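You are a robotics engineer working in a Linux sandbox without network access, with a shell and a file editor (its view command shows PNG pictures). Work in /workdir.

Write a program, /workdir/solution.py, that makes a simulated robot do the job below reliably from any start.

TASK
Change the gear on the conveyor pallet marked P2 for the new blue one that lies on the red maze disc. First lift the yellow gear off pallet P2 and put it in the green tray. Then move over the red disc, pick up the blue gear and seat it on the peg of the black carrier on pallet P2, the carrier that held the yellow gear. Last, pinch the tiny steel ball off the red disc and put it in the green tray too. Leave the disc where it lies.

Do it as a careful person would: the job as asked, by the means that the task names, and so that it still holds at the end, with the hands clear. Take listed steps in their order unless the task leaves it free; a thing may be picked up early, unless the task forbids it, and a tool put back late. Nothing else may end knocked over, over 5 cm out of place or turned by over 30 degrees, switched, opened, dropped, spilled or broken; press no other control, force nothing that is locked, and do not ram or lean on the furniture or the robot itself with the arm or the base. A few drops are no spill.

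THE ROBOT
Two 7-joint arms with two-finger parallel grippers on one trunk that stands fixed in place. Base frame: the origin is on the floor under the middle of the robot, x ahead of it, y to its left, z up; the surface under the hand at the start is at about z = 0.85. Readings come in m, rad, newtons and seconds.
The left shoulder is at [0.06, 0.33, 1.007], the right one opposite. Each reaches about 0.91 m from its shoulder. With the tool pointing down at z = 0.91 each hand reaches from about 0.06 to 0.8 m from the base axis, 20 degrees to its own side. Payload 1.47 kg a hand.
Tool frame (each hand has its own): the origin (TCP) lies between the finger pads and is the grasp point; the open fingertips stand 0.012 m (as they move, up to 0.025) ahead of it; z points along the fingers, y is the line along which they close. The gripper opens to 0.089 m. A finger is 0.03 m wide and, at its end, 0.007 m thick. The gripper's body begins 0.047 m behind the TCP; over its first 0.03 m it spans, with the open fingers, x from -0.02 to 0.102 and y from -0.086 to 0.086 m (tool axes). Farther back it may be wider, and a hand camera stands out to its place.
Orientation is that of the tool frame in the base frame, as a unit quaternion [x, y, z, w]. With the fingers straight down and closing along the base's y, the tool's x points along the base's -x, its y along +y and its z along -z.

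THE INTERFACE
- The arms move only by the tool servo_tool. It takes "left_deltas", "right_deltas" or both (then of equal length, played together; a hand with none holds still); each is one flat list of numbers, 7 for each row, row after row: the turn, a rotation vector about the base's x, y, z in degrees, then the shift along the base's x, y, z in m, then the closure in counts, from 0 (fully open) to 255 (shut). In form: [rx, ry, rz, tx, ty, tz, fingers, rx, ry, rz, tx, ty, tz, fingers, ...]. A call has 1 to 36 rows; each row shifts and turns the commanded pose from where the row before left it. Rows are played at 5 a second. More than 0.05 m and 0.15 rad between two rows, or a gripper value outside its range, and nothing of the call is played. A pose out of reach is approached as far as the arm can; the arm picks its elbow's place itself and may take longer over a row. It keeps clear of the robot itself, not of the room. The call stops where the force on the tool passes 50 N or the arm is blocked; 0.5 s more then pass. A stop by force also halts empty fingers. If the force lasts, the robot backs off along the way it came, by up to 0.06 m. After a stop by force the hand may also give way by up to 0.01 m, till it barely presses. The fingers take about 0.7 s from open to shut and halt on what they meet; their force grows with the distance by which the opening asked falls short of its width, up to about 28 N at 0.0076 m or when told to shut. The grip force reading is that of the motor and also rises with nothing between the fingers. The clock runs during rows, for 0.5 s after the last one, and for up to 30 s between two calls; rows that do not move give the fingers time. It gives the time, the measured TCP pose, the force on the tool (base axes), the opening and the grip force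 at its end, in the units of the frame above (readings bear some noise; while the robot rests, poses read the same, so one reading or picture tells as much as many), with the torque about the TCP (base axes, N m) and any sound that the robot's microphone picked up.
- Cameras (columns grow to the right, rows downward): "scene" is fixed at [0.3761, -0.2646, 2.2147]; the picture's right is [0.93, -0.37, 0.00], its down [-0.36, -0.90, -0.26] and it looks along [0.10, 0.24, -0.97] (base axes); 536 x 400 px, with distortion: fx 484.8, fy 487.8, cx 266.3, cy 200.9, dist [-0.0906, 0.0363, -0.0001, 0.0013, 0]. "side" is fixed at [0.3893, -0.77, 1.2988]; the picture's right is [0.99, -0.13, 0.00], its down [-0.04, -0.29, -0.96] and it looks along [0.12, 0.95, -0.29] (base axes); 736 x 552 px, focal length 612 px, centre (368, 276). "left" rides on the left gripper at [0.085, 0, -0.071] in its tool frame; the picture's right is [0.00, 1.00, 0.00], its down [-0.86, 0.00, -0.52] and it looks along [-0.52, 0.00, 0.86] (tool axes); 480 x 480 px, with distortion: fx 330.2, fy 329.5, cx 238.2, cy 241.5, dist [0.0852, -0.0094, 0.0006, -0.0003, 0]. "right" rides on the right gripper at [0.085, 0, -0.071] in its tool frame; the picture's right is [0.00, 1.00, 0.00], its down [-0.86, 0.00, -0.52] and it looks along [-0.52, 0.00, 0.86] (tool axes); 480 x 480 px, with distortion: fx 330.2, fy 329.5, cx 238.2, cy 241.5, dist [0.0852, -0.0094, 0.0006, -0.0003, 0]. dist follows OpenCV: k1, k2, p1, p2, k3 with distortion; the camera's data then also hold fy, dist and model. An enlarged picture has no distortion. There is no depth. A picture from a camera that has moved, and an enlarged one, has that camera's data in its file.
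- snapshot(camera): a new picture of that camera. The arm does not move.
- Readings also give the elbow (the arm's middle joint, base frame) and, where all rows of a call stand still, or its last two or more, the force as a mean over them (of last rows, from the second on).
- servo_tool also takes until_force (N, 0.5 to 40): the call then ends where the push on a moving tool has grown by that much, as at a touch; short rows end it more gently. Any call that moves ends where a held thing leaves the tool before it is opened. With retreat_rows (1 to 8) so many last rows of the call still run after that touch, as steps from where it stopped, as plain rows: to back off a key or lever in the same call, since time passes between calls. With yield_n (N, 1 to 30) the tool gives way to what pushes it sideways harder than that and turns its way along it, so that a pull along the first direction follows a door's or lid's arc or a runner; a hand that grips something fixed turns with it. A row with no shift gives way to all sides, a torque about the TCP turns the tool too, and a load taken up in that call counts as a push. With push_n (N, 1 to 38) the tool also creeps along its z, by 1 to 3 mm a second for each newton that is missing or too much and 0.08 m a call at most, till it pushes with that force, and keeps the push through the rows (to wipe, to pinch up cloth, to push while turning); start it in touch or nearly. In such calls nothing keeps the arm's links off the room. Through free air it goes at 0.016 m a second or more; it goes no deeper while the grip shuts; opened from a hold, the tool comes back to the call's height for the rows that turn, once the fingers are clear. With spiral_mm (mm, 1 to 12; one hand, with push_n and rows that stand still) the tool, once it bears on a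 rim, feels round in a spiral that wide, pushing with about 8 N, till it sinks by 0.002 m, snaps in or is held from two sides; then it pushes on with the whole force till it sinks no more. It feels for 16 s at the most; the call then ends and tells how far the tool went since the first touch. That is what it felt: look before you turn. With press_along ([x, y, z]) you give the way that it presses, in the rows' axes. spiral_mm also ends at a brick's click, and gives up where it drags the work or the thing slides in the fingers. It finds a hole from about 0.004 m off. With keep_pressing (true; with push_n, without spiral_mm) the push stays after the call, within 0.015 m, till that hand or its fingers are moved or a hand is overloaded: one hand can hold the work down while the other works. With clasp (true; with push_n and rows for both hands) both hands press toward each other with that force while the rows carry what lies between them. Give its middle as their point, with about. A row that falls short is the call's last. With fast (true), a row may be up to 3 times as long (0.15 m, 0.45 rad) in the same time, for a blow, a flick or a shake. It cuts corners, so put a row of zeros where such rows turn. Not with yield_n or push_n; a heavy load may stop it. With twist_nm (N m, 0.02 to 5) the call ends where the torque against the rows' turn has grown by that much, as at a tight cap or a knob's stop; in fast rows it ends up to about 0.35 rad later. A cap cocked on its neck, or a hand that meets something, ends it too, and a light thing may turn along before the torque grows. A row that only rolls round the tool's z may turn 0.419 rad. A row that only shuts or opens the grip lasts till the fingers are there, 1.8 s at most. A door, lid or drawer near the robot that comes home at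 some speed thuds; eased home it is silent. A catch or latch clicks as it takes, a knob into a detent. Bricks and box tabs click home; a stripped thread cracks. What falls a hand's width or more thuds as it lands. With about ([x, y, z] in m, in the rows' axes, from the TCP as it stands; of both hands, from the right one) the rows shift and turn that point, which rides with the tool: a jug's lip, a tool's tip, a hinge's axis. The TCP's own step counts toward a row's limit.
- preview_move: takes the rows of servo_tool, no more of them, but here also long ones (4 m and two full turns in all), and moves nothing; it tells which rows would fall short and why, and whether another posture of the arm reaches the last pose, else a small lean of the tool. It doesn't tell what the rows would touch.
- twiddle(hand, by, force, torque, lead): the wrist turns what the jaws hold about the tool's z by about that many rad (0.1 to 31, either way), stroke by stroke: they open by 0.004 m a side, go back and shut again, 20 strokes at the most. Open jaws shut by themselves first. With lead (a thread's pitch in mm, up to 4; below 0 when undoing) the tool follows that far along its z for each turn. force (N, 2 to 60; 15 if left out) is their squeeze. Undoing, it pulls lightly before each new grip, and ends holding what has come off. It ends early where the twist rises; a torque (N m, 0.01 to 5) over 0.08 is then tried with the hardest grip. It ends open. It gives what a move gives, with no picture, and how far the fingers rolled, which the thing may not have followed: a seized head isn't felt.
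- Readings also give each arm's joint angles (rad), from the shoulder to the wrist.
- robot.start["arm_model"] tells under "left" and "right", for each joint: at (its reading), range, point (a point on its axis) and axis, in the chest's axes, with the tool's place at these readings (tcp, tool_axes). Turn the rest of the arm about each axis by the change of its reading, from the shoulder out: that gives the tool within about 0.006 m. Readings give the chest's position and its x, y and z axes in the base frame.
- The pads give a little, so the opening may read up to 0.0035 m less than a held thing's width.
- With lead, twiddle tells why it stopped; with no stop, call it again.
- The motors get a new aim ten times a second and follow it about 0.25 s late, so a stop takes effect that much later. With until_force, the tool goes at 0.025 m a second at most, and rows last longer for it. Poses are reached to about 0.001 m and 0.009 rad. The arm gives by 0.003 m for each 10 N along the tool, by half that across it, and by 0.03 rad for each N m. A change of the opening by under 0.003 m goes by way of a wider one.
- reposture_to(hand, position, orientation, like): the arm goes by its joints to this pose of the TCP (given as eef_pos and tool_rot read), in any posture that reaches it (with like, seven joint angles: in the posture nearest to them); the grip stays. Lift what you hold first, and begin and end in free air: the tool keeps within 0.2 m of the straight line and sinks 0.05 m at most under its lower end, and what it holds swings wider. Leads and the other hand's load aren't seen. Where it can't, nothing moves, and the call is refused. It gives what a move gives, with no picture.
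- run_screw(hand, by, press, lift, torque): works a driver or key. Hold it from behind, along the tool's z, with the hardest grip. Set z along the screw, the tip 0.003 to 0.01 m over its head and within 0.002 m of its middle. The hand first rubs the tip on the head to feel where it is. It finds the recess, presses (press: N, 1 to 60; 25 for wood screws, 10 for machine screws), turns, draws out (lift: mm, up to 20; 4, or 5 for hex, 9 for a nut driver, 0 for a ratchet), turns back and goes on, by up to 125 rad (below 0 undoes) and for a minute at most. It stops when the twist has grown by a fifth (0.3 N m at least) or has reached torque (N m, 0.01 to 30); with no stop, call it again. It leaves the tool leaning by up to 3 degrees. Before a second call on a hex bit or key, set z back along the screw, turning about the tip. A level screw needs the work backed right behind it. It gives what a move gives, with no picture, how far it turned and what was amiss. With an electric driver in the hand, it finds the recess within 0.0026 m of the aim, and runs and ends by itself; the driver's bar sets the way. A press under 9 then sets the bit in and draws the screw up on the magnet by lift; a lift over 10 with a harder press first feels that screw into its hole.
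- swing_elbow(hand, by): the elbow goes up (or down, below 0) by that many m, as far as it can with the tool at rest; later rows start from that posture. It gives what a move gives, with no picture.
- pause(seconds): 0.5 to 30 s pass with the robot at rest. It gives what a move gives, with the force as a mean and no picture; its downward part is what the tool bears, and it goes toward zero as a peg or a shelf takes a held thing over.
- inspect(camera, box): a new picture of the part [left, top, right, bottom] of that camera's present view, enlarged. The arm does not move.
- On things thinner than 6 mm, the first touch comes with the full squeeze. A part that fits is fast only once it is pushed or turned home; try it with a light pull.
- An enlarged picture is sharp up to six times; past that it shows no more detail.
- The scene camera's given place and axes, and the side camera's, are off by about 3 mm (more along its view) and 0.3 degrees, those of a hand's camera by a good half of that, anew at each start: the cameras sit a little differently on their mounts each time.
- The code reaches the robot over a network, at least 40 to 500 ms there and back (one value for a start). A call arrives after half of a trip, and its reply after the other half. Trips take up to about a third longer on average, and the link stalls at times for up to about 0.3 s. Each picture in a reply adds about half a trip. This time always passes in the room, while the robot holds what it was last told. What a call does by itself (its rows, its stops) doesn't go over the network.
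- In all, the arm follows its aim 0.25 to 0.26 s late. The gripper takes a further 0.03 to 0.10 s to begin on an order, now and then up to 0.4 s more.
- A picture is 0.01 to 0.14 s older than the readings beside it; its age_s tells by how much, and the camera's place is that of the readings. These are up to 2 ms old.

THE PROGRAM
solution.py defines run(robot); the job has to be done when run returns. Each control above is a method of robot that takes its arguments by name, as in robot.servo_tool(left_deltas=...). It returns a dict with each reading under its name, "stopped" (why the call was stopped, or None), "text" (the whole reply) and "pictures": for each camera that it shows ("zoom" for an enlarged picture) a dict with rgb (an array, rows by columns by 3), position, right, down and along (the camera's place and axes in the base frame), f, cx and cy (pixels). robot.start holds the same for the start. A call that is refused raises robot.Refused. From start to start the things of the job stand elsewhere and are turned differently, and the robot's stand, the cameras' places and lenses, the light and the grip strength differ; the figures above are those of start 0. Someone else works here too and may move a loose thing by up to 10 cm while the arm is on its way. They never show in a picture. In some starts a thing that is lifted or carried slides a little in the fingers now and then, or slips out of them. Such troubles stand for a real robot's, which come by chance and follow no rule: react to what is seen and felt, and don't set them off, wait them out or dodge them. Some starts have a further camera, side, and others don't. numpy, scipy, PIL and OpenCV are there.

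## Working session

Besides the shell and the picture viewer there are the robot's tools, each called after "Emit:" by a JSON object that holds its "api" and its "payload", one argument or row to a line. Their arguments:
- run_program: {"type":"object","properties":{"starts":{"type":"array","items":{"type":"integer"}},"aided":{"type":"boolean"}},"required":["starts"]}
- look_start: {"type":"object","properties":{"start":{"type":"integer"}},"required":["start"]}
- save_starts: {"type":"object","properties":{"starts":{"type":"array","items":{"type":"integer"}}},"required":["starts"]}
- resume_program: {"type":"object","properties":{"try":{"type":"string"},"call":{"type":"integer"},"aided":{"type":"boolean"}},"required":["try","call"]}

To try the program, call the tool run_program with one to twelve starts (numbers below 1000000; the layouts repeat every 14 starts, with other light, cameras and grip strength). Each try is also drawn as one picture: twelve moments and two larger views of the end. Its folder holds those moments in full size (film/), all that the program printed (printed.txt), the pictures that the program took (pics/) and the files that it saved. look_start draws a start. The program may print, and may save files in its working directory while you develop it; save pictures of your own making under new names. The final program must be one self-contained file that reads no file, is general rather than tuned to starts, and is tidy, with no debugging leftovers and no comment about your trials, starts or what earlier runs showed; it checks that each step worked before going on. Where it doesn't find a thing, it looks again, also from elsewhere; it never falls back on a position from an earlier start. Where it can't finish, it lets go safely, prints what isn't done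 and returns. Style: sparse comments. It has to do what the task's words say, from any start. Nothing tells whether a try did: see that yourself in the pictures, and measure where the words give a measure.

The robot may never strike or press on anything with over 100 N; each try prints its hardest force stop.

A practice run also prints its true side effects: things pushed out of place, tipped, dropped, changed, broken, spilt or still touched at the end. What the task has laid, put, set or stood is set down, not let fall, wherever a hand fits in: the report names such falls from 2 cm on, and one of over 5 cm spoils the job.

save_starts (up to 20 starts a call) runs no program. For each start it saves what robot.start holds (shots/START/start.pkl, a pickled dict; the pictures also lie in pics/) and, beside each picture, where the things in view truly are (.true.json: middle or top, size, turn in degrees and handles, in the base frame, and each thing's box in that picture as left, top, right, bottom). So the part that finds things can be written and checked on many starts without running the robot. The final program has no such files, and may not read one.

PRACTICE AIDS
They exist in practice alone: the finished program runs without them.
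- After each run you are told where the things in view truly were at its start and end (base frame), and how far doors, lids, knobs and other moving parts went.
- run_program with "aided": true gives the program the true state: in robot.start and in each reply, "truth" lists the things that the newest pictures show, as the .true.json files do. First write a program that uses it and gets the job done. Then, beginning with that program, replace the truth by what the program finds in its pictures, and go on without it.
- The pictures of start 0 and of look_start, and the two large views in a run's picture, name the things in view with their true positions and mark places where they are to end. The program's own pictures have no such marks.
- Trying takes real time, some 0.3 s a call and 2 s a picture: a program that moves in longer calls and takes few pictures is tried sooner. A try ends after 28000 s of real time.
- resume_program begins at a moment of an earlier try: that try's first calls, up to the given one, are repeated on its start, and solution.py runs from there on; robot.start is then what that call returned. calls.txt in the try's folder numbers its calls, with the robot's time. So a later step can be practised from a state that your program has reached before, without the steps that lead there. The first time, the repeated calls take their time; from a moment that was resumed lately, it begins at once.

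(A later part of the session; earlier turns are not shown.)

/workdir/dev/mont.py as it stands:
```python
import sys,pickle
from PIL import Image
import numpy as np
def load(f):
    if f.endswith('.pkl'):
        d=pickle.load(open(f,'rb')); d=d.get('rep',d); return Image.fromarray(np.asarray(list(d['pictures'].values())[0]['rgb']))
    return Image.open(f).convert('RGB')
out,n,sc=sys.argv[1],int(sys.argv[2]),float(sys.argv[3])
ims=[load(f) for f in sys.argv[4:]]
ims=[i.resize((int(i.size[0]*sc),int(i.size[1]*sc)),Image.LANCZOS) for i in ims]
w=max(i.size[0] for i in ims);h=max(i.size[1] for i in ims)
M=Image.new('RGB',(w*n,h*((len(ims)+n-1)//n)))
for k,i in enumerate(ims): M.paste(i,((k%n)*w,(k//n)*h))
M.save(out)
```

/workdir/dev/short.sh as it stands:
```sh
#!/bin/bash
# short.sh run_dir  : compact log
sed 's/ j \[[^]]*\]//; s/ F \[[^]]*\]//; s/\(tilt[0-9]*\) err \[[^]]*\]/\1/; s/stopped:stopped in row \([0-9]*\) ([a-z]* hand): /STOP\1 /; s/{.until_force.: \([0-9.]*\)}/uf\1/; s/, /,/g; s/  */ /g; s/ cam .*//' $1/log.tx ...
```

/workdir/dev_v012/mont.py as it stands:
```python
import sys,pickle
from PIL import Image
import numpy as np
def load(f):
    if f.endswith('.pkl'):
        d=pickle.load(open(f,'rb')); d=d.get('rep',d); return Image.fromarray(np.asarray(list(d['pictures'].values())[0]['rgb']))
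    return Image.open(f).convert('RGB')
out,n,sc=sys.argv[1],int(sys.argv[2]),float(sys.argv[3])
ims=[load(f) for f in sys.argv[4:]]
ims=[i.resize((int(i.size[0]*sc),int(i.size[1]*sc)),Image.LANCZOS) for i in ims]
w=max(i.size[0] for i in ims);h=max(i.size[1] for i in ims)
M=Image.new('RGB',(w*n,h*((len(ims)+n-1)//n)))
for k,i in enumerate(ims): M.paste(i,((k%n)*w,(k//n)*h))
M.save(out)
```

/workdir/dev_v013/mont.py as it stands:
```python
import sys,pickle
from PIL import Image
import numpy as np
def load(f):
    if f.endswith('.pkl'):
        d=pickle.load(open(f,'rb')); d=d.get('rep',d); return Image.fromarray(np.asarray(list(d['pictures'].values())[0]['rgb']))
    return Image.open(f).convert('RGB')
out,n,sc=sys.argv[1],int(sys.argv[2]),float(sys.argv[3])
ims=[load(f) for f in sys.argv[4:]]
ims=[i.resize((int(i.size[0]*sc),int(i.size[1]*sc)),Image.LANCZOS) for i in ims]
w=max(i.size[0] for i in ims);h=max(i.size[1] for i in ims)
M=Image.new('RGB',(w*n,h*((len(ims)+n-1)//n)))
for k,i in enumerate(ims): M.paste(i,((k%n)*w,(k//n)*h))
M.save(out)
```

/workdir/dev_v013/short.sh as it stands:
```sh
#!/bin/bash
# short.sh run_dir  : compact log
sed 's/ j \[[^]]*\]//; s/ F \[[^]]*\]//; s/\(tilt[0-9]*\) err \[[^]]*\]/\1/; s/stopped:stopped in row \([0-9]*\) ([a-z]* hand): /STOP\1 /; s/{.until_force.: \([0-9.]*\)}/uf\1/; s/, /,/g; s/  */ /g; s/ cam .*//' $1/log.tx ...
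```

Emit:
{"api": "run_program", "payload": {
  "starts": [25,26,27,28,29,30,31,32],
  "aided": true
}}

```text
start 25: the program ran to its end; ended at 121 s after 44 calls; force stops 0; side effects: gear yellow tipped; gear yellow was dropped, not set down; 9-tooth gear was let fall 7 cm into its place; picture: runs/014_start25/film.png
truly, at the start (base frame, m): 9-tooth gear middle [0.733, -0.144, 1.026], turned -73.0 degrees; good tray top [0.47, 0.267, 0.854], turned -6.0 degrees; 12-tooth gear middle [0.46, -0.06, 0.892], turned -90.0 degrees; carrier top [0.732, -0.143, 1.008], turned -90.0 degrees; steel ball middle [0.38, -0.003, 0.878], turned -132.0 degrees; mode switch middle [0.428, -0.612, 0.924], turned to 0.0 degrees (shut 0.0, open 90.0); start button middle [0.352, -0.607, 0.918], slid to -0.0 (shut 0.0, open 0.004); stop button middle [0.352, -0.663, 0.918], slid to -0.0 (shut 0.0, open 0.004); loading stop switch middle [0.428, -0.678, 0.924], turned to 0.0 degrees (shut 0.0, open 90.0); jog button middle [0.352, -0.719, 0.918], slid to -0.0 (shut 0.0, open 0.004); inspection stop switch middle [0.428, -0.744, 0.924], turned to 0.0 degrees (shut 0.0, open 90.0); check button middle [0.352, -0.775, 0.918], slid to -0.0 (shut 0.0, open 0.004); ring light switch middle [0.428, -0.81, 0.924], turned to 0.0 degrees (shut 0.0, open 90.0); reset button middle [0.352, -0.831, 0.918], slid to -0.0 (shut 0.0, open 0.004); speed dial middle [0.512, -0.832, 0.924], turned to 90.0 degrees (shut 0.0, open 180.0); passed-parts tray middle [0.47, 0.267, 0.885], turned -6.0 degrees
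truly, at the end (base frame, m): 9-tooth gear middle [0.738, 0.049, 0.992], turned 44.0 degrees; good tray top [0.47, 0.267, 0.854], turned -6.0 degrees; 12-tooth gear middle [0.46, -0.06, 0.892], turned -90.0 degrees; carrier top [0.732, -0.143, 1.008], turned -90.0 degrees; start button middle [0.352, -0.607, 0.918], slid to -0.0 (shut 0.0, open 0.004); stop button middle [0.352, -0.663, 0.918], slid to -0.0 (shut 0.0, open 0.004); jog button middle [0.352, -0.719, 0.918], slid to -0.0 (shut 0.0, open 0.004); mode switch middle [0.428, -0.612, 0.924], turned to 0.0 degrees (shut 0.0, open 90.0); loading stop switch middle [0.428, -0.678, 0.924], turned to 0.0 degrees (shut 0.0, open 90.0); check button middle [0.352, -0.775, 0.918], slid to -0.0 (shut 0.0, open 0.004); inspection stop switch middle [0.428, -0.744, 0.924], turned to 0.0 degrees (shut 0.0, open 90.0); reset button middle [0.352, -0.831, 0.918], slid to -0.0 (shut 0.0, open 0.004); ring light switch middle [0.428, -0.81, 0.924], turned to 0.0 degrees (shut 0.0, open 90.0); 10-tooth gear middle [0.36, 0.8, 0.868], turned 90.0 degrees
truly, parts that move: mode switch turns from 0 (shut) to 90 (open) degrees: 0 at the start, 0 to 0 on the way, 0 at the end; start button slides from 0 (shut) to 4 (open) mm: -0 at the start, -0 to -0 on the way, -0 at the end; stop button slides from 0 (shut) to 4 (open) mm: -0 at the start, -0 to -0 on the way, -0 at the end; loading stop switch turns from 0 (shut) to 90 (open) degrees: 0 at the start, 0 to 0 on the way, 0 at the end; jog button slides from 0 (shut) to 4 (open) mm: -0 at the start, -0 to -0 on the way, -0 at the end; inspection stop switch turns from 0 (shut) to 90 (open) degrees: 0 at the start, 0 to 0 on the way, 0 at the end; check button slides from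 0 (shut) to 4 (open) mm: -0 at the start, -0 to -0 on the way, -0 at the end; ring light switch turns from 0 (shut) to 90 (open) degrees: 0 at the start, 0 to 0 on the way, 0 at the end
Setback: the yellow gear slipped out of the right hand
Setback: no hand can bring the yellow gear to its place
Setback: no hand can bring the yellow gear to its place
Setback: no hand can bring the yellow gear to its place
Setback: no hand can bring the yellow gear to its place
Setback: no hand can bring the yellow gear to its place
Setback: no hand can bring the yellow gear to its place
Setback: no hand can bring the yellow gear to its place
Setback: no hand can bring the yellow gear to its place
Setback: no hand can bring the yellow gear to its place
Setback: no hand can bring the yellow gear to its place
Setback: no hand can bring the yellow gear to its place
Not done: put the yellow gear in the tray; seat the blue gear on the peg; put the steel ball in the tray; check the result with the hands clear
end 120.7 pictures 17

start 26: the program ran to its end; ended at 593 s after 250 calls; force stops 0; side effects: gear blue tipped; gear blue on the floor; gear blue was dropped, not set down; picture: runs/014_start26/film.png
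truly, at the start (base frame, m): 9-tooth gear middle [0.683, -0.144, 1.026], turned -73.0 degrees; good tray top [0.395, 0.304, 0.854], turned -10.0 degrees; 12-tooth gear middle [0.41, -0.06, 0.892], turned -90.0 degrees; carrier top [0.682, -0.143, 1.008], turned -90.0 degrees; steel ball middle [0.475, -0.086, 0.878], turned -161.0 degrees; maze disc middle [0.39, -0.06, 0.862], turned -90.0 degrees; gear carrier middle [0.682, -0.143, 1.015], turned -90.0 degrees; passed-parts tray middle [0.395, 0.304, 0.885], turned -10.0 degrees; conveyor pallet middle [0.682, -0.143, 0.995], turned -90.0 degrees; loading stop finger middle [0.657, 0.13, 0.983], slid to -0.0 (shut 0.0, open 0.042); conveyor pallet middle [0.683, 0.217, 0.995], turned -90.0 degrees
truly, at the end (base frame, m): 9-tooth gear middle [0.405, 0.314, 0.872], turned -50.0 degrees; good tray top [0.395, 0.304, 0.854], turned -10.0 degrees; carrier top [0.682, -0.143, 1.008], turned -90.0 degrees; start button middle [0.302, -0.607, 0.918], slid to -0.0 (shut 0.0, open 0.004); stop button middle [0.302, -0.663, 0.918], slid to -0.0 (shut 0.0, open 0.004); mode switch middle [0.378, -0.612, 0.924], turned to 0.0 degrees (shut 0.0, open 90.0); jog button middle [0.302, -0.719, 0.918], slid to -0.0 (shut 0.0, open 0.004); loading stop switch middle [0.378, -0.678, 0.924], turned to 0.0 degrees (shut 0.0, open 90.0); check button middle [0.302, -0.775, 0.918], slid to -0.0 (shut 0.0, open 0.004); inspection stop switch middle [0.378, -0.744, 0.924], turned to 0.0 degrees (shut 0.0, open 90.0); reset button middle [0.302, -0.831, 0.918], slid to -0.0 (shut 0.0, open 0.004); ring light switch middle [0.378, -0.81, 0.924], turned to 0.0 degrees (shut 0.0, open 90.0); emergency stop middle [0.325, -0.915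, 0.946], slid to 0.0 (shut 0.0, open 0.009)
truly, parts that move: loading stop finger slides from 0 (shut) to 42 (open) mm: -0 at the start, -0 to -0 on the way, -0 at the end; start button slides from 0 (shut) to 4 (open) mm: -0 at the start, -0 to -0 on the way, -0 at the end; stop button slides from 0 (shut) to 4 (open) mm: -0 at the start, -0 to -0 on the way, -0 at the end; mode switch turns from 0 (shut) to 90 (open) degrees: 0 at the start, 0 to 0 on the way, 0 at the end; jog button slides from 0 (shut) to 4 (open) mm: -0 at the start, -0 to -0 on the way, -0 at the end; loading stop switch turns from 0 (shut) to 90 (open) degrees: 0 at the start, 0 to 0 on the way, 0 at the end; check button slides from 0 (shut) to 4 (open) mm: -0 at the start, -0 to -0 on the way, -0 at the end; inspection stop switch turns from 0 (shut) to 90 (open) degrees: 0 at the start, 0 to 0 on the way, 0 at the end
Setback: the right hand does not see the blue gear under it
Setback: the blue gear slipped out of the right hand
Setback: the blue gear is not to be seen
Setback: the blue gear is not to be seen
Setback: the blue gear is not to be seen
Setback: the blue gear is not to be seen
Setback: the blue gear is not to be seen
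Setback: the blue gear is not to be seen
Setback: the blue gear is not to be seen
Setback: the blue gear is not to be seen
Setback: the blue gear is not to be seen
Setback: the blue gear is not to be seen
Not done: seat the blue gear on the peg; put the steel ball in the tray; check the result with the hands clear
end 593.1 pictures 110

start 27: the program ran to its end; ended at 234 s after 117 calls; force stops 0; side effects: gear blue tipped; pallet was pushed out of place; gear yellow was dropped, not set down; 9-tooth gear was let fall 16 cm into its place; picture: runs/014_start27/film.png
truly, at the start (base frame, m): 9-tooth gear middle [0.683, -0.144, 1.026], turned -73.0 degrees; good tray top [0.414, 0.268, 0.854], turned -78.0 degrees; 12-tooth gear middle [0.41, -0.06, 0.892], turned -90.0 degrees; carrier top [0.682, -0.143, 1.008], turned -90.0 degrees; steel ball middle [0.339, -0.036, 0.878], turned 39.0 degrees; mode switch middle [0.378, -0.612, 0.924], turned to 0.0 degrees (shut 0.0, open 90.0); loading stop switch middle [0.378, -0.678, 0.924], turned to 0.0 degrees (shut 0.0, open 90.0); inspection stop switch middle [0.378, -0.744, 0.924], turned to 0.0 degrees (shut 0.0, open 90.0); stop button middle [0.302, -0.663, 0.918], slid to -0.0 (shut 0.0, open 0.004); start button middle [0.302, -0.607, 0.918], slid to -0.0 (shut 0.0, open 0.004); speed dial middle [0.462, -0.832, 0.924], turned to 90.0 degrees (shut 0.0, open 180.0); ring light switch middle [0.378, -0.81, 0.924], turned to 0.0 degrees (shut 0.0, open 90.0); jog button middle [0.302, -0.719, 0.918], slid to -0.0 (shut 0.0, open 0.004); check button middle [0.302, -0.775, 0.918], slid to -0.0 (shut 0.0, open 0.004); passed-parts tray middle [0.414, 0.268, 0.885], turned -78.0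 degrees; reset button middle [0.302, -0.831, 0.918], slid to -0.0 (shut 0.0, open 0.004)
truly, at the end (base frame, m): 9-tooth gear middle [0.427, 0.264, 0.872], turned -180.0 degrees; good tray top [0.414, 0.268, 0.854], turned -78.0 degrees; 12-tooth gear middle [0.681, -0.181, 1.0], turned -151.0 degrees; carrier top [0.682, -0.033, 1.008], turned -91.0 degrees; steel ball middle [0.339, -0.036, 0.878], turned 39.0 degrees; start button middle [0.302, -0.607, 0.918], slid to -0.0 (shut 0.0, open 0.004); stop button middle [0.302, -0.663, 0.918], slid to -0.0 (shut 0.0, open 0.004); mode switch middle [0.378, -0.612, 0.924], turned to 0.0 degrees (shut 0.0, open 90.0); jog button middle [0.302, -0.719, 0.918], slid to -0.0 (shut 0.0, open 0.004); loading stop switch middle [0.378, -0.678, 0.924], turned to 0.0 degrees (shut 0.0, open 90.0); check button middle [0.302, -0.775, 0.918], slid to -0.0 (shut 0.0, open 0.004); inspection stop switch middle [0.378, -0.744, 0.924], turned to 0.0 degrees (shut 0.0, open 90.0); reset button middle [0.302, -0.831, 0.918], slid to -0.0 (shut 0.0, open 0.004); ring light switch middle [0.378, -0.81, 0.924], turned to 0.0 degrees (shut 0.0, open 90.0); emergency stop middle [0.325, -0.915, 0.946], slid to 0.0 (shut 0.0, open 0.009)
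truly, parts that move: mode switch turns from 0 (shut) to 90 (open) degrees: 0 at the start, 0 to 0 on the way, 0 at the end; loading stop switch turns from 0 (shut) to 90 (open) degrees: 0 at the start, 0 to 0 on the way, 0 at the end; inspection stop switch turns from 0 (shut) to 90 (open) degrees: 0 at the start, 0 to 0 on the way, 0 at the end; stop button slides from 0 (shut) to 4 (open) mm: -0 at the start, -0 to -0 on the way, -0 at the end; start button slides from 0 (shut) to 4 (open) mm: -0 at the start, -0 to -0 on the way, -0 at the end; speed dial turns from 0 (shut) to 180 (open) degrees: 90 at the start, 90 to 90 on the way, 90 at the end; ring light switch turns from 0 (shut) to 90 (open) degrees: 0 at the start, 0 to 0 on the way, 0 at the end; jog button slides from 0 (shut) to 4 (open) mm: -0 at the start, -0 to -0 on the way, -0 at the end
Setback: the yellow gear slipped out of the right hand
Setback: the yellow gear slipped out of the right hand
Setback: no hand can bring the blue gear to its place
Setback: no hand can get a view of the place
Setback: no hand can get a view of the place
Setback: no hand can get a view of the place
Setback: no hand can get a view of the place
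Setback: no hand can get a view of the place
Setback: no hand can get a view of the place
Setback: no hand can get a view of the place
Setback: no hand can get a view of the place
Setback: no hand can get a view of the place
Setback: no hand can get a view of the place
Setback: no hand can get a view of the place
Not done: seat the blue gear on the peg; put the steel ball in the tray; check the result with the hands clear
end 233.8 pictures 37

start 28: the program ran to its end; ended at 184 s after 90 calls; force stops 0; side effects: gear blue was dropped, not set down; picture: runs/014_start28/film.png
truly, at the start (base frame, m): 9-tooth gear middle [0.733, -0.144, 1.026], turned -73.0 degrees; good tray top [0.511, 0.196, 0.854], turned 179.0 degrees; 12-tooth gear middle [0.46, -0.06, 0.892], turned -90.0 degrees; carrier top [0.732, -0.143, 1.008], turned -90.0 degrees; steel ball middle [0.402, -0.098, 0.878], turned -125.0 degrees; start button middle [0.352, -0.607, 0.918], slid to -0.0 (shut 0.0, open 0.004); mode switch middle [0.428, -0.612, 0.924], turned to 0.0 degrees (shut 0.0, open 90.0); stop button middle [0.352, -0.663, 0.918], slid to -0.0 (shut 0.0, open 0.004); loading stop switch middle [0.428, -0.678, 0.924], turned to 0.0 degrees (shut 0.0, open 90.0); jog button middle [0.352, -0.719, 0.918], slid to -0.0 (shut 0.0, open 0.004); inspection stop switch middle [0.428, -0.744, 0.924], turned to 0.0 degrees (shut 0.0, open 90.0); check button middle [0.352, -0.775, 0.918], slid to -0.0 (shut 0.0, open 0.004); ring light switch middle [0.428, -0.81, 0.924], turned to 0.0 degrees (shut 0.0, open 90.0); reset button middle [0.352, -0.831, 0.918], slid to -0.0 (shut 0.0, open 0.004); passed-parts tray middle [0.511, 0.196, 0.885], turned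 179.0 degrees; speed dial middle [0.512, -0.832, 0.924], turned to 90.0 degrees (shut 0.0, open 180.0)
truly, at the end (base frame, m): 9-tooth gear middle [0.522, 0.203, 0.872], turned -40.0 degrees; good tray top [0.511, 0.196, 0.854], turned 179.0 degrees; 12-tooth gear middle [0.623, -0.147, 0.868], turned -81.0 degrees; carrier top [0.732, -0.142, 1.008], turned -90.0 degrees; start button middle [0.352, -0.607, 0.918], slid to -0.0 (shut 0.0, open 0.004); stop button middle [0.352, -0.663, 0.918], slid to -0.0 (shut 0.0, open 0.004); jog button middle [0.352, -0.719, 0.918], slid to -0.0 (shut 0.0, open 0.004); check button middle [0.352, -0.775, 0.918], slid to -0.0 (shut 0.0, open 0.004); reset button middle [0.352, -0.831, 0.918], slid to -0.0 (shut 0.0, open 0.004); 10-tooth gear middle [0.36, 0.8, 0.868], turned 90.0 degrees
truly, parts that move: start button slides from 0 (shut) to 4 (open) mm: -0 at the start, -0 to -0 on the way, -0 at the end; mode switch turns from 0 (shut) to 90 (open) degrees: 0 at the start, 0 to 0 on the way, 0 at the end; stop button slides from 0 (shut) to 4 (open) mm: -0 at the start, -0 to -0 on the way, -0 at the end; loading stop switch turns from 0 (shut) to 90 (open) degrees: 0 at the start, 0 to 0 on the way, 0 at the end; jog button slides from 0 (shut) to 4 (open) mm: -0 at the start, -0 to -0 on the way, -0 at the end; inspection stop switch turns from 0 (shut) to 90 (open) degrees: 0 at the start, 0 to 0 on the way, 0 at the end; check button slides from 0 (shut) to 4 (open) mm: -0 at the start, -0 to -0 on the way, -0 at the end; ring light switch turns from 0 (shut) to 90 (open) degrees: 0 at the start, 0 to 0 on the way, 0 at the end
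Setback: the blue gear slipped out of the right hand
Setback: no hand can bring the blue gear to its place
Setback: no hand can bring the blue gear to its place
Setback: no hand can bring the blue gear to its place
Setback: no hand can bring the blue gear to its place
Setback: no hand can bring the blue gear to its place
Setback: no hand can bring the blue gear to its place
Setback: no hand can bring the blue gear to its place
Setback: no hand can bring the blue gear to its place
Setback: no hand can bring the blue gear to its place
Setback: no hand can bring the blue gear to its place
Setback: no hand can bring the blue gear to its place
Not done: seat the blue gear on the peg; put the steel ball in the tray; check the result with the hands clear
end 183.9 pictures 34

start 29: the program ran to its end; ended at 190 s after 87 calls; force stops 0; side effects: none; picture: runs/014_start29/film.png
truly, at the start (base frame, m): 9-tooth gear middle [0.733, -0.194, 1.026], turned -73.0 degrees; good tray top [0.536, 0.146, 0.854], turned 18.0 degrees; 12-tooth gear middle [0.46, -0.11, 0.892], turned -90.0 degrees; carrier top [0.732, -0.193, 1.008], turned -90.0 degrees; steel ball middle [0.38, -0.087, 0.878], turned 42.0 degrees; maze disc middle [0.44, -0.11, 0.862], turned -90.0 degrees; passed-parts tray middle [0.536, 0.146, 0.885], turned 18.0 degrees; inspection stop finger middle [0.707, -0.28, 0.983], slid to -0.0 (shut 0.0, open 0.042); gear carrier middle [0.732, -0.193, 1.015], turned -90.0 degrees; conveyor pallet middle [0.732, -0.193, 0.995], turned -90.0 degrees; loading stop finger middle [0.707, 0.08, 0.983], slid to -0.0 (shut 0.0, open 0.042); conveyor pallet middle [0.733, 0.167, 0.995], turned -90.0 degrees
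truly, at the end (base frame, m): 9-tooth gear middle [0.541, 0.159, 0.872], turned -20.0 degrees; good tray top [0.536, 0.147, 0.854], turned 18.0 degrees; 12-tooth gear middle [0.732, -0.193, 1.026], turned -70.0 degrees; carrier top [0.732, -0.193, 1.008], turned -90.0 degrees; steel ball middle [0.48, 0.129, 0.858], turned 23.0 degrees; 10-tooth gear middle [0.36, 0.75, 0.868], turned 90.0 degrees
truly, parts that move: inspection stop finger slides from 0 (shut) to 42 (open) mm: -0 at the start, -0 to -0 on the way, -0 at the end; loading stop finger slides from 0 (shut) to 42 (open) mm: -0 at the start, -0 to -0 on the way, -0 at the end; right bend wheel turns from 0 (shut) to 360 (open) degrees: 0 at the start, 0 to 0 on the way, 0 at the end; front bend wheel turns from 0 (shut) to 360 (open) degrees: 0 at the start, 0 to 0 on the way, 0 at the end
end 189.3 pictures 28

start 30: the program ran to its end; ended at 546 s after 188 calls; force stops 0; side effects: gear yellow tipped; gear yellow on the floor; gear yellow was dropped, not set down; picture: runs/014_start30/film.png
truly, at the start (base frame, m): 9-tooth gear middle [0.733, -0.144, 1.026], turned -73.0 degrees; good tray top [0.486, 0.235, 0.854], turned -30.0 degrees; 12-tooth gear middle [0.46, -0.06, 0.892], turned -90.0 degrees; carrier top [0.732, -0.143, 1.008], turned -90.0 degrees; steel ball middle [0.447, -0.115, 0.878], turned -112.0 degrees; passed-parts tray middle [0.486, 0.235, 0.885], turned -30.0 degrees; maze disc middle [0.44, -0.06, 0.862], turned -90.0 degrees; inspection stop finger middle [0.707, -0.23, 0.983], slid to -0.0 (shut 0.0, open 0.042); gear carrier middle [0.732, -0.143, 1.015], turned -90.0 degrees; conveyor pallet middle [0.732, -0.143, 0.995], turned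 -90.0 degrees; loading stop finger middle [0.707, 0.13, 0.983], slid to -0.0 (shut 0.0, open 0.042)
truly, at the end (base frame, m): 9-tooth gear middle [0.328, -0.078, 0.042], turned -73.0 degrees; good tray top [0.486, 0.235, 0.854], turned -30.0 degrees; 12-tooth gear middle [0.46, -0.059, 0.892], turned -90.0 degrees; carrier top [0.732, -0.143, 1.008], turned -90.0 degrees; steel ball middle [0.447, -0.114, 0.878], turned -112.0 degrees; start button middle [0.352, -0.607, 0.918], slid to -0.0 (shut 0.0, open 0.004); stop button middle [0.352, -0.663, 0.918], slid to -0.0 (shut 0.0, open 0.004); jog button middle [0.352, -0.719, 0.918], slid to -0.0 (shut 0.0, open 0.004); mode switch middle [0.428, -0.612, 0.924], turned to 0.0 degrees (shut 0.0, open 90.0); loading stop switch middle [0.428, -0.678, 0.924], turned to 0.0 degrees (shut 0.0, open 90.0); inspection stop switch middle [0.428, -0.744, 0.924], turned to 0.0 degrees (shut 0.0, open 90.0); ring light switch middle [0.428, -0.81, 0.924], turned to 0.0 degrees (shut 0.0, open 90.0); 10-tooth gear middle [0.36, 0.8, 0.868], turned 90.0 degrees
truly, parts that move: inspection stop finger slides from 0 (shut) to 42 (open) mm: -0 at the start, -0 to -0 on the way, -0 at the end; loading stop finger slides from 0 (shut) to 42 (open) mm: -0 at the start, -0 to -0 on the way, -0 at the end; mode switch turns from 0 (shut) to 90 (open) degrees: 0 at the start, 0 to 0 on the way, 0 at the end; loading stop switch turns from 0 (shut) to 90 (open) degrees: 0 at the start, 0 to 0 on the way, 0 at the end; inspection stop switch turns from 0 (shut) to 90 (open) degrees: 0 at the start, 0 to 0 on the way, 0 at the end; ring light switch turns from 0 (shut) to 90 (open) degrees: 0 at the start, 0 to 0 on the way, 0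 at the end; start button slides from 0 (shut) to 4 (open) mm: -0 at the start, -0 to -0 on the way, -0 at the end; stop button slides from 0 (shut) to 4 (open) mm: -0 at the start, -0 to -0 on the way, -0 at the end
Setback: the yellow gear slipped out of the right hand
Setback: the yellow gear is not to be seen
Setback: the yellow gear is not to be seen
Setback: the yellow gear is not to be seen
Setback: the yellow gear is not to be seen
Setback: the yellow gear is not to be seen
Setback: the yellow gear is not to be seen
Setback: the yellow gear is not to be seen
Setback: the yellow gear is not to be seen
Setback: the yellow gear is not to be seen
Setback: the yellow gear is not to be seen
Setback: the yellow gear is not to be seen
Not done: put the yellow gear in the tray; seat the blue gear on the peg; put the steel ball in the tray; check the result with the hands clear
end 545.5 pictures 90

start 31: the program ran to its end; ended at 243 s after 128 calls; force stops 0; side effects: none; picture: runs/014_start31/film.png
truly, at the start (base frame, m): 9-tooth gear middle [0.783, -0.094, 1.026], turned -73.0 degrees; good tray top [0.471, 0.461, 0.854], turned 110.0 degrees; 12-tooth gear middle [0.51, -0.01, 0.892], turned -90.0 degrees; carrier top [0.782, -0.093, 1.008], turned -90.0 degrees; steel ball middle [0.449, 0.063, 0.878], turned -54.0 degrees; start button middle [0.402, -0.557, 0.918], slid to -0.0 (shut 0.0, open 0.004); stop button middle [0.402, -0.613, 0.918], slid to -0.0 (shut 0.0, open 0.004); mode switch middle [0.478, -0.562, 0.924], turned to 0.0 degrees (shut 0.0, open 90.0); loading stop switch middle [0.478, -0.628, 0.924], turned to 0.0 degrees (shut 0.0, open 90.0); jog button middle [0.402, -0.669, 0.918], slid to -0.0 (shut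 0.0, open 0.004); inspection stop switch middle [0.478, -0.694, 0.924], turned to 0.0 degrees (shut 0.0, open 90.0); check button middle [0.402, -0.725, 0.918], slid to -0.0 (shut 0.0, open 0.004)
truly, at the end (base frame, m): 9-tooth gear middle [0.48, 0.473, 0.872], turned 41.0 degrees; good tray top [0.473, 0.461, 0.854], turned 110.0 degrees; 12-tooth gear middle [0.782, -0.095, 1.026], turned -140.0 degrees; carrier top [0.782, -0.094, 1.008], turned -90.0 degrees; steel ball middle [0.49, 0.402, 0.858], turned -94.0 degrees; start button middle [0.402, -0.557, 0.918], slid to -0.0 (shut 0.0, open 0.004); stop button middle [0.402, -0.613, 0.918], slid to -0.0 (shut 0.0, open 0.004); jog button middle [0.402, -0.669, 0.918], slid to -0.0 (shut 0.0, open 0.004); check button middle [0.402, -0.725, 0.918], slid to -0.0 (shut 0.0, open 0.004); mode switch middle [0.478, -0.562, 0.924], turned to 0.0 degrees (shut 0.0, open 90.0); loading stop switch middle [0.478, -0.628, 0.924], turned to 0.0 degrees (shut 0.0, open 90.0); reset button middle [0.402, -0.781, 0.918], slid to -0.0 (shut 0.0, open 0.004); inspection stop switch middle [0.478, -0.694, 0.924], turned to 0.0 degrees (shut 0.0, open 90.0); ring light switch middle [0.478, -0.76, 0.924], turned to 0.0 degrees (shut 0.0, open 90.0); passed-parts tray middle [0.473, 0.461, 0.885], turned 110.0 degrees; emergency stop middle [0.425, -0.865, 0.946], slid to 0.0 (shut 0.0, open 0.009)
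truly, parts that move: start button slides from 0 (shut) to 4 (open) mm: -0 at the start, -0 to -0 on the way, -0 at the end; stop button slides from 0 (shut) to 4 (open) mm: -0 at the start, -0 to -0 on the way, -0 at the end; mode switch turns from 0 (shut) to 90 (open) degrees: 0 at the start, 0 to 0 on the way, 0 at the end; loading stop switch turns from 0 (shut) to 90 (open) degrees: 0 at the start, 0 to 0 on the way, 0 at the end; jog button slides from 0 (shut) to 4 (open) mm: -0 at the start, -0 to -0 on the way, -0 at the end; inspection stop switch turns from 0 (shut) to 90 (open) degrees: 0 at the start, 0 to 0 on the way, 0 at the end; check button slides from 0 (shut) to 4 (open) mm: -0 at the start, -0 to -0 on the way, -0 at the end; reset button slides from 0 (shut) to 4 (open) mm: -0 at the start, -0 to -0 on the way, -0 at the end
Setback: the blue gear slipped out of the right hand
end 243.1 pictures 37

start 32: the program ran to its end; ended at 190 s after 63 calls; force stops 0; side effects: gear yellow tipped; gear yellow was dropped, not set down; 9-tooth gear was let fall 8 cm into its place; picture: runs/014_start32/film.png
truly, at the start (base frame, m): 9-tooth gear middle [0.733, -0.144, 1.026], turned -73.0 degrees; good tray top [0.507, 0.442, 0.854], turned 83.0 degrees; 12-tooth gear middle [0.46, -0.06, 0.892], turned -90.0 degrees; carrier top [0.732, -0.143, 1.008], turned -90.0 degrees; steel ball middle [0.382, -0.022, 0.878], turned 20.0 degrees; mode switch middle [0.428, -0.612, 0.924], turned to 0.0 degrees (shut 0.0, open 90.0); start button middle [0.352, -0.607, 0.918], slid to -0.0 (shut 0.0, open 0.004); loading stop switch middle [0.428, -0.678, 0.924], turned to 0.0 degrees (shut 0.0, open 90.0); stop button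 middle [0.352, -0.663, 0.918], slid to -0.0 (shut 0.0, open 0.004); jog button middle [0.352, -0.719, 0.918], slid to -0.0 (shut 0.0, open 0.004); inspection stop switch middle [0.428, -0.744, 0.924], turned to 0.0 degrees (shut 0.0, open 90.0); check button middle [0.352, -0.775, 0.918], slid to -0.0 (shut 0.0, open 0.004); passed-parts tray middle [0.507, 0.442, 0.885], turned 83.0 degrees; maze disc middle [0.44, -0.06, 0.862], turned -90.0 degrees; speed dial middle [0.512, -0.832, 0.924], turned to 90.0 degrees (shut 0.0, open 180.0); conveyor pallet middle [0.733, 0.217, 0.995], turned -90.0 degrees
truly, at the end (base frame, m): 9-tooth gear middle [0.744, 0.074, 1.008], turned -88.0 degrees; good tray top [0.507, 0.442, 0.854], turned 83.0 degrees; 12-tooth gear middle [0.46, -0.06, 0.892], turned -90.0 degrees; carrier top [0.733, -0.143, 1.008], turned -90.0 degrees; start button middle [0.352, -0.607, 0.918], slid to -0.0 (shut 0.0, open 0.004); stop button middle [0.352, -0.663, 0.918], slid to -0.0 (shut 0.0, open 0.004); mode switch middle [0.428, -0.612, 0.924], turned to 0.0 degrees (shut 0.0, open 90.0); loading stop switch middle [0.428, -0.678, 0.924], turned to 0.0 degrees (shut 0.0, open 90.0); 10-tooth gear middle [0.36, 0.8, 0.868], turned 90.0 degrees
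truly, parts that move: mode switch turns from 0 (shut) to 90 (open) degrees: 0 at the start, 0 to 0 on the way, 0 at the end; start button slides from 0 (shut) to 4 (open) mm: -0 at the start, -0 to -0 on the way, -0 at the end; loading stop switch turns from 0 (shut) to 90 (open) degrees: 0 at the start, 0 to 0 on the way, 0 at the end; stop button slides from 0 (shut) to 4 (open) mm: -0 at the start, -0 to -0 on the way, -0 at the end; jog button slides from 0 (shut) to 4 (open) mm: -0 at the start, -0 to -0 on the way, -0 at the end; inspection stop switch turns from 0 (shut) to 90 (open) degrees: 0 at the start, 0 to 0 on the way, 0 at the end; check button slides from 0 (shut) to 4 (open) mm: -0 at the start, -0 to -0 on the way, -0 at the end; speed dial turns from 0 (shut) to 180 (open) degrees: 90 at the start, 90 to 90 on the way, 90 at the end
Setback: the yellow gear slipped out of the right hand
Setback: the yellow gear slipped out of the left hand
Setback: no hand can bring the yellow gear to its place
Setback: no hand can bring the yellow gear to its place
Setback: no hand can bring the yellow gear to its place
Setback: no hand can bring the yellow gear to its place
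Setback: no hand can bring the yellow gear to its place
Setback: no hand can bring the yellow gear to its place
Setback: no hand can bring the yellow gear to its place
Setback: no hand can bring the yellow gear to its place
Setback: no hand can bring the yellow gear to its place
Setback: no hand can bring the yellow gear to its place
Not done: put the yellow gear in the tray; seat the blue gear on the peg; put the steel ball in the tray; check the result with the hands clear
end 189.5 pictures 21
```

```bash
cd /workdir; for s in 25 26 27 28 30 32; do echo == $s; dev/short.sh runs/014_start$s | grep -B3 -A8 -E "FORCED|slipped" | cut -c1-120 | head -42; done
```

```text
== 25
 #18 t48.4 r 7r [0.7312,-0.14,1.0625] az37 tilt22 w 0.0823 uf20
 truth 9-tooth gear [0.738,0.049,0.992] tilt 169
 #19 t51.3 r 30r [0.6771,0.0239,1.0739] az45 tilt22 w 0.0001 STOP11 the held thing left the tool
TROUBLE the yellow gear slipped out of the right hand
 #20 t52.3 r 1r [0.6784,0.0211,1.0737] az45 tilt22 w 0.0158 
 #21 t54.1 r 6r [0.6366,0.0025,1.1421] az30 tilt28 w 0.0158 
 #22 t55.5 r 1r [0.6368,0.0025,1.1416] az30 tilt28 w 0.0888 
 see yellow gear True [0.739,0.048,0.992] err [1.0,-0.8,-0.0] yaw -77 lean 12.1 sup 0.92 4.7s
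PLAN yellow gear None 1.3s
TROUBLE no hand can bring the yellow gear to its place
 #24 t63.0 r 3r [0.6848,0.0185,1.1014] az29 tilt36 w 0.0888 
 see yellow gear True [0.739,0.049,0.993] err [0.9,-0.4,0.6] yaw -77 lean 11.9 sup 0.91 2.4s
== 26
 truth 12-tooth gear [0.355,-0.036,0.922] tilt 0
 #51 t113.4 r 7r [0.3555,-0.0356,0.934] az46 tilt22 w 0.0671 uf20
 truth 12-tooth gear [0.299,-0.177,0.905] tilt 46
FORCED DROP row 18 [0.6203,-0.2054,1.1134]
 truth 12-tooth gear [0.307,0.227,0.018] tilt 180
 #53 t121.6 r 8r [0.6199,-0.2061,1.153] az45 tilt22 w 0.0001 heard:thud,thud,thud
TROUBLE the blue gear slipped out of the right hand
 #54 t122.8 r 1r [0.6199,-0.2061,1.153] az45 tilt22 w 0.0159 
 #55 t125.5 r 10r [0.3522,-0.0897,1.09] az40 tilt28 w 0.0159 
 #56 t127.1 r 1r [0.3519,-0.0899,1.0895] az40 tilt28 w 0.0884 
 see red disc True [0.39,-0.06,0.862] err [0.3,-0.4,0.0] yaw 152 lean 0.0 sup 0.89 0.0s
 #58 t130.0 r 9r [0.5758,-0.2166,1.1281] az12 tilt28 w 0.0884 
 see blue gear False 0.1s
 #60 t135.3 r 20r [0.1998,-0.5791,1.2083] az-60 tilt0 w 0.0884 
 see blue gear False 0.0s
== 27
 #18 t48.5 r 7r [0.6811,-0.1336,1.074] az37 tilt22 w 0.047 uf20
 truth 9-tooth gear [0.683,-0.035,1.026] tilt 0
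 #19 t51.1 r 29r [0.6504,-0.0234,1.0785] az35 tilt23 w 0.0001 STOP9 the held thing left the tool;
TROUBLE the yellow gear slipped out of the right hand
 #20 t52.1 r 1r [0.6512,-0.0263,1.0784] az35 tilt23 w 0.0159 
 #21 t53.9 r 5r [0.6093,-0.044,1.1443] az27 tilt28 w 0.0159 
 #22 t55.4 r 1r [0.6096,-0.0441,1.1438] az27 tilt28 w 0.089 
 see yellow gear True [0.685,-0.033,1.028] err [1.6,1.9,2.0] yaw 76 lean 0.0 sup 0.91 0.7s
PLAN yellow gear ('right',30,None) 1.4s
 #24 t60.5 r 9r [0.6849,-0.0328,1.0943] az86 tilt30 w 0.089 
 see yellow gear True [0.683,-0.032,1.026] err [0.2,2.7,0.5] yaw 116 lean 0.0 sup 0.90 0.2s
 #26 t62.3 r 3r [0.6827,-0.0325,1.0834] az86 tilt30 w 0.089 uf6
--
 truth 9-tooth gear [0.683,-0.034,1.056] tilt 0
 #31 t70.4 r 7r [0.6833,-0.0325,1.0645] az86 tilt30 w 0.0827 uf20
 truth 9-tooth gear [0.414,0.262,0.872] tilt 0
FORCED DROP row 21 [0.4142,0.2599,1.0115]
 #33 t79.1 r 8r [0.4154,0.2594,1.0525] az-0 tilt30 w 0.0 
TROUBLE the yellow gear slipped out of the right hand
 #34 t80.2 r 1r [0.4154,0.2593,1.0525] az-0 tilt30 w 0.0161 
 #35 t82.7 r 9r [0.3919,0.2203,0.9858] az59 tilt28 w 0.0161 
 #36 t84.2 r 1r [0.3922,0.2204,0.9858] az59 tilt28 w 0.0887 
 see yellow gear True [0.416,0.264,0.874] err [2.0,1.7,1.5] yaw -12 lean 0.0 sup 0.99 0.2s
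 #38 t86.7 r 6r [0.3885,0.2262,1.1536] az59 tilt28 w 0.0887 
 see green tray True [0.416,0.27,0.885] err [1.8,1.8,0.0] yaw 102 lean 0.0 sup 0.92 0.1s
PLAN yellow gear ('left',12,None) 1.0s
 #40 t96.7 r 36r [0.2017,-0.5796,1.2079] az-60 tilt0 w 0.0887 
== 28
 truth 12-tooth gear [0.46,-0.061,0.921] tilt 0
 #41 t91.2 r 7r [0.4609,-0.0609,0.934] az15 tilt30 w 0.0668 uf20
 truth 12-tooth gear [0.624,-0.147,0.869] tilt 0
FORCED DROP row 12 [0.6169,-0.1695,1.0862]
 #43 t98.1 r 8r [0.6169,-0.1694,1.1255] az31 tilt30 w 0.0 
TROUBLE the blue gear slipped out of the right hand
 #44 t99.4 r 1r [0.6169,-0.1694,1.1255] az31 tilt30 w 0.0158 
 #45 t101.7 r 8r [0.4007,-0.0828,1.0908] az36 tilt28 w 0.0158 
 #46 t103.3 r 1r [0.401,-0.0829,1.0909] az35 tilt28 w 0.0886 
 see red disc True [0.439,-0.058,0.862] err [-0.7,2.5,0.0] yaw 2 lean 0.0 sup 0.97 0.0s
 #48 t106.5 r 10r [0.5579,-0.1709,0.9642] az1 tilt36 w 0.0886 
 see blue gear True [0.624,-0.146,0.869] err [1.4,0.5,0.6] yaw 69 lean 0.0 sup 0.83 0.7s
PLAN blue gear None 0.2s
TROUBLE no hand can bring the blue gear to its place
== 30
 truth 9-tooth gear [0.734,-0.144,1.057] tilt 0
 #18 t52.7 r 7r [0.7336,-0.1427,1.0637] az37 tilt22 w 0.0823 uf20
 truth 9-tooth gear [0.363,-0.005,0.916] tilt 93
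FORCED DROP row 12 [0.6125,0.1146,1.0741]
 truth 9-tooth gear [0.326,-0.073,0.042] tilt 90
 #20 t59.7 r 8r [0.6129,0.1156,1.1143] az39 tilt22 w 0.0001 heard:thud,thud
TROUBLE the yellow gear slipped out of the right hand
 truth 9-tooth gear [0.328,-0.078,0.042] tilt 90
 #21 t60.9 r 1r [0.6129,0.1155,1.1143] az39 tilt22 w 0.0161 
 #22 t63.5 r 9r [0.5516,0.1065,0.9773] az9 tilt36 w 0.0161 
 #23 t65.0 r 1r [0.5515,0.1064,0.9772] az9 tilt36 w 0.0887 
 see yellow gear False 2.3s
 #25 t75.8 r 36r [0.2011,-0.5793,1.2059] az-60 tilt0 w 0.0887 
 see yellow gear False 0.0s
 see yellow gear True [0.454,0.195,0.878] err [125.7,273.4,836.5] yaw 170 lean 0.0 sup 0.30 1.0s
== 32
 truth 9-tooth gear [0.734,-0.144,1.057] tilt 0
 #18 t46.6 r 7r [0.7334,-0.1436,1.0631] az37 tilt30 w 0.0821 uf20
 truth 9-tooth gear [0.689,-0.075,1.028] tilt 14
FORCED DROP row 4 [0.6977,-0.0508,1.0786]
 #20 t51.7 r 8r [0.6983,-0.0505,1.1177] az42 tilt30 w 0.0 
TROUBLE the yellow gear slipped out of the right hand
 #21 t52.9 r 1r [0.6983,-0.0505,1.1177] az42 tilt30 w 0.0159 
 #22 t54.5 r 4r [0.6562,-0.0698,1.1425] az24 tilt28 w 0.0159 
 #23 t55.9 r 1r [0.6562,-0.0698,1.1429] az24 tilt28 w 0.0884 
 see yellow gear True [0.69,-0.074,1.028] err [0.5,1.2,0.0] yaw 13 lean 13.4 sup 0.93 2.6s
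PLAN yellow gear ('left',22,None) 2.0s
 #25 t66.7 r 27r [0.1994,-0.5789,1.2087] az-60 tilt0 w 0.0884 
 #26 t74.3 l 34r [0.6835,-0.0809,1.1034] az-36 tilt34 w 0.0886 
 see yellow gear True [0.689,-0.074,1.027] err [-0.3,1.0,-0.5] yaw 12 lean 13.4 sup 0.96 3.3s
--
 truth 9-tooth gear [0.688,-0.075,1.058] tilt 14
 #33 t90.0 l 7r [0.6867,-0.0738,1.0634] az-37 tilt34 w 0.0825 uf20
 truth 9-tooth gear [0.744,0.074,1.008] tilt 90
FORCED DROP row 8 [0.6922,0.0935,1.0908]
 #35 t96.2 l 8r [0.6926,0.0927,1.1304] az-25 tilt31 w 0.0 
 #36 t97.0 l 1r [0.6926,0.0928,1.1304] az-25 tilt31 w 0.0 
TROUBLE the yellow gear slipped out of the left hand
 #37 t98.0 l 1r [0.6926,0.0928,1.1304] az-25 tilt31 w 0.0158 
 #38 t99.2 l 3r [0.6505,0.1092,1.1438] az-21 tilt28 w 0.0158 
 #39 t100.6 l 1r [0.6505,0.1093,1.1437] az-21 tilt28 w 0.0891 
 see yellow gear False 2.9s
 #41 t109.3 l 25r [0.1993,0.58,1.2059] az60 tilt0 w 0.0891 
 see yellow gear True [0.735,0.078,1.026] err [-9.3,3.7,17.8] yaw 120 lean 0.0 sup 0.47 0.2s
 #43 t115.7 l 27r [0.6912,0.0943,1.1419] az-20 tilt28 w 0.0891 
 see yellow gear True [0.743,0.075,1.008] err [-1.1,0.7,-0.2] yaw -88 lean 90.0 sup 0.99 4.6s
```

View /workdir/runs/014_start25/film.png

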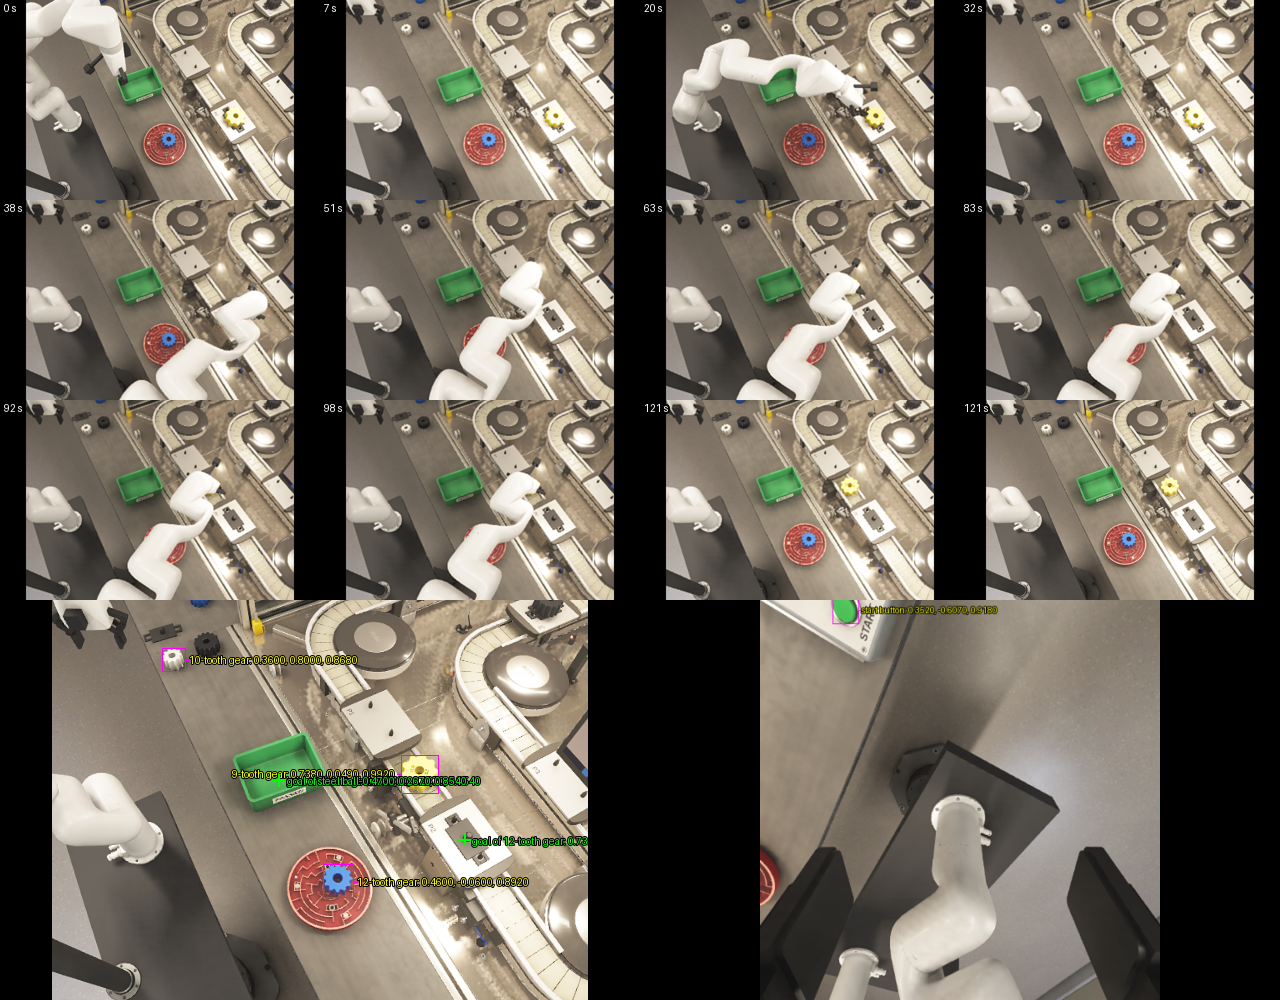

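```bash
cd /workdir; grep -n -A8 "#15 " runs/014_start27/log.txt | cut -c1-330 | head -14; ls runs/014_start27/ | head -60 | tr '\n' ' '; python3 dev/mont.py /tmp/a.png 3 1.0 runs/014_start25/p06.pkl runs/014_start25/p07.pkl runs/014_start25/p08.pkl runs/014_start28/p15.pkl runs/014_start28/p16.pkl runs/014_start32/p14.pkl
```

```text
24:   #15 picture 6 snapshot right 
25- see yellow gear True [0.684, -0.142, 1.027] err [1.4, 2.4, 0.9] yaw 127 lean 0.0 sup 0.89 0.2s
26-   #16 t43.9 r 10r [0.6844, -0.1428, 1.0328] az36 tilt22 err [0.0, -1.2, -0.2] w 0.0888 j [0.6, 0.4, -0.4, 1.5, 0.3, 0.9, -0.6] F [0.5, -0.1, -1.0] {'until_force': 6}
27-   #17 t45.7 r 1r [0.6843, -0.1429, 1.0332] az36 tilt22 err [-0.1, -0.1, 0.4] w 0.0824 j [0.6, 0.4, -0.4, 1.5, 0.3, 0.9, -0.6] F [0.6, 0.1, 0.2] 
28-      truth 9-tooth gear [0.689, -0.149, 1.029] tilt 4
29-   #18 t48.5 r 7r [0.6811, -0.1336, 1.074] az37 tilt22 err [-3.2, 9.3, 10.8] w 0.047 j [0.6, 0.3, -0.4, 1.5, 0.3, 1.0, -0.5] F [-8.4, 6.8, 9.8] {'until_force': 20}
30-      truth 9-tooth gear [0.683, -0.035, 1.026] tilt 0
31-   #19 t51.1 r 29r [0.6504, -0.0234, 1.0785] az35 tilt23 err [228.4, -301.3, 107.7] w 0.0001 j [0.7, 0.4, -0.3, 1.4, 0.2, 1.0, -0.2] F [-1.0, 1.7, -0.6]  stopped:stopped in row 9 (right hand): the held thing left the tool;
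32-TROUBLE the yellow gear slipped out of the right hand
calls.txt film film.png log.txt p01.pkl p02.pkl p03.pkl p04.pkl p05.pkl p06.pkl p07.pkl p08.pkl p09.pkl p10.pkl p11.pkl p12.pkl p13.pkl p14.pkl p15.pkl p16.pkl p17.pkl p18.pkl p19.pkl p20.pkl p21.pkl p22.pkl p23.pkl p24.pkl p25.pkl p26.pkl p27.pkl p28.pkl p29.pkl p30.pkl p31.pkl p32.pkl p33.pkl p34.pkl p35.pkl p36.pkl p37.pkl pics printed.txt solution.py 
```

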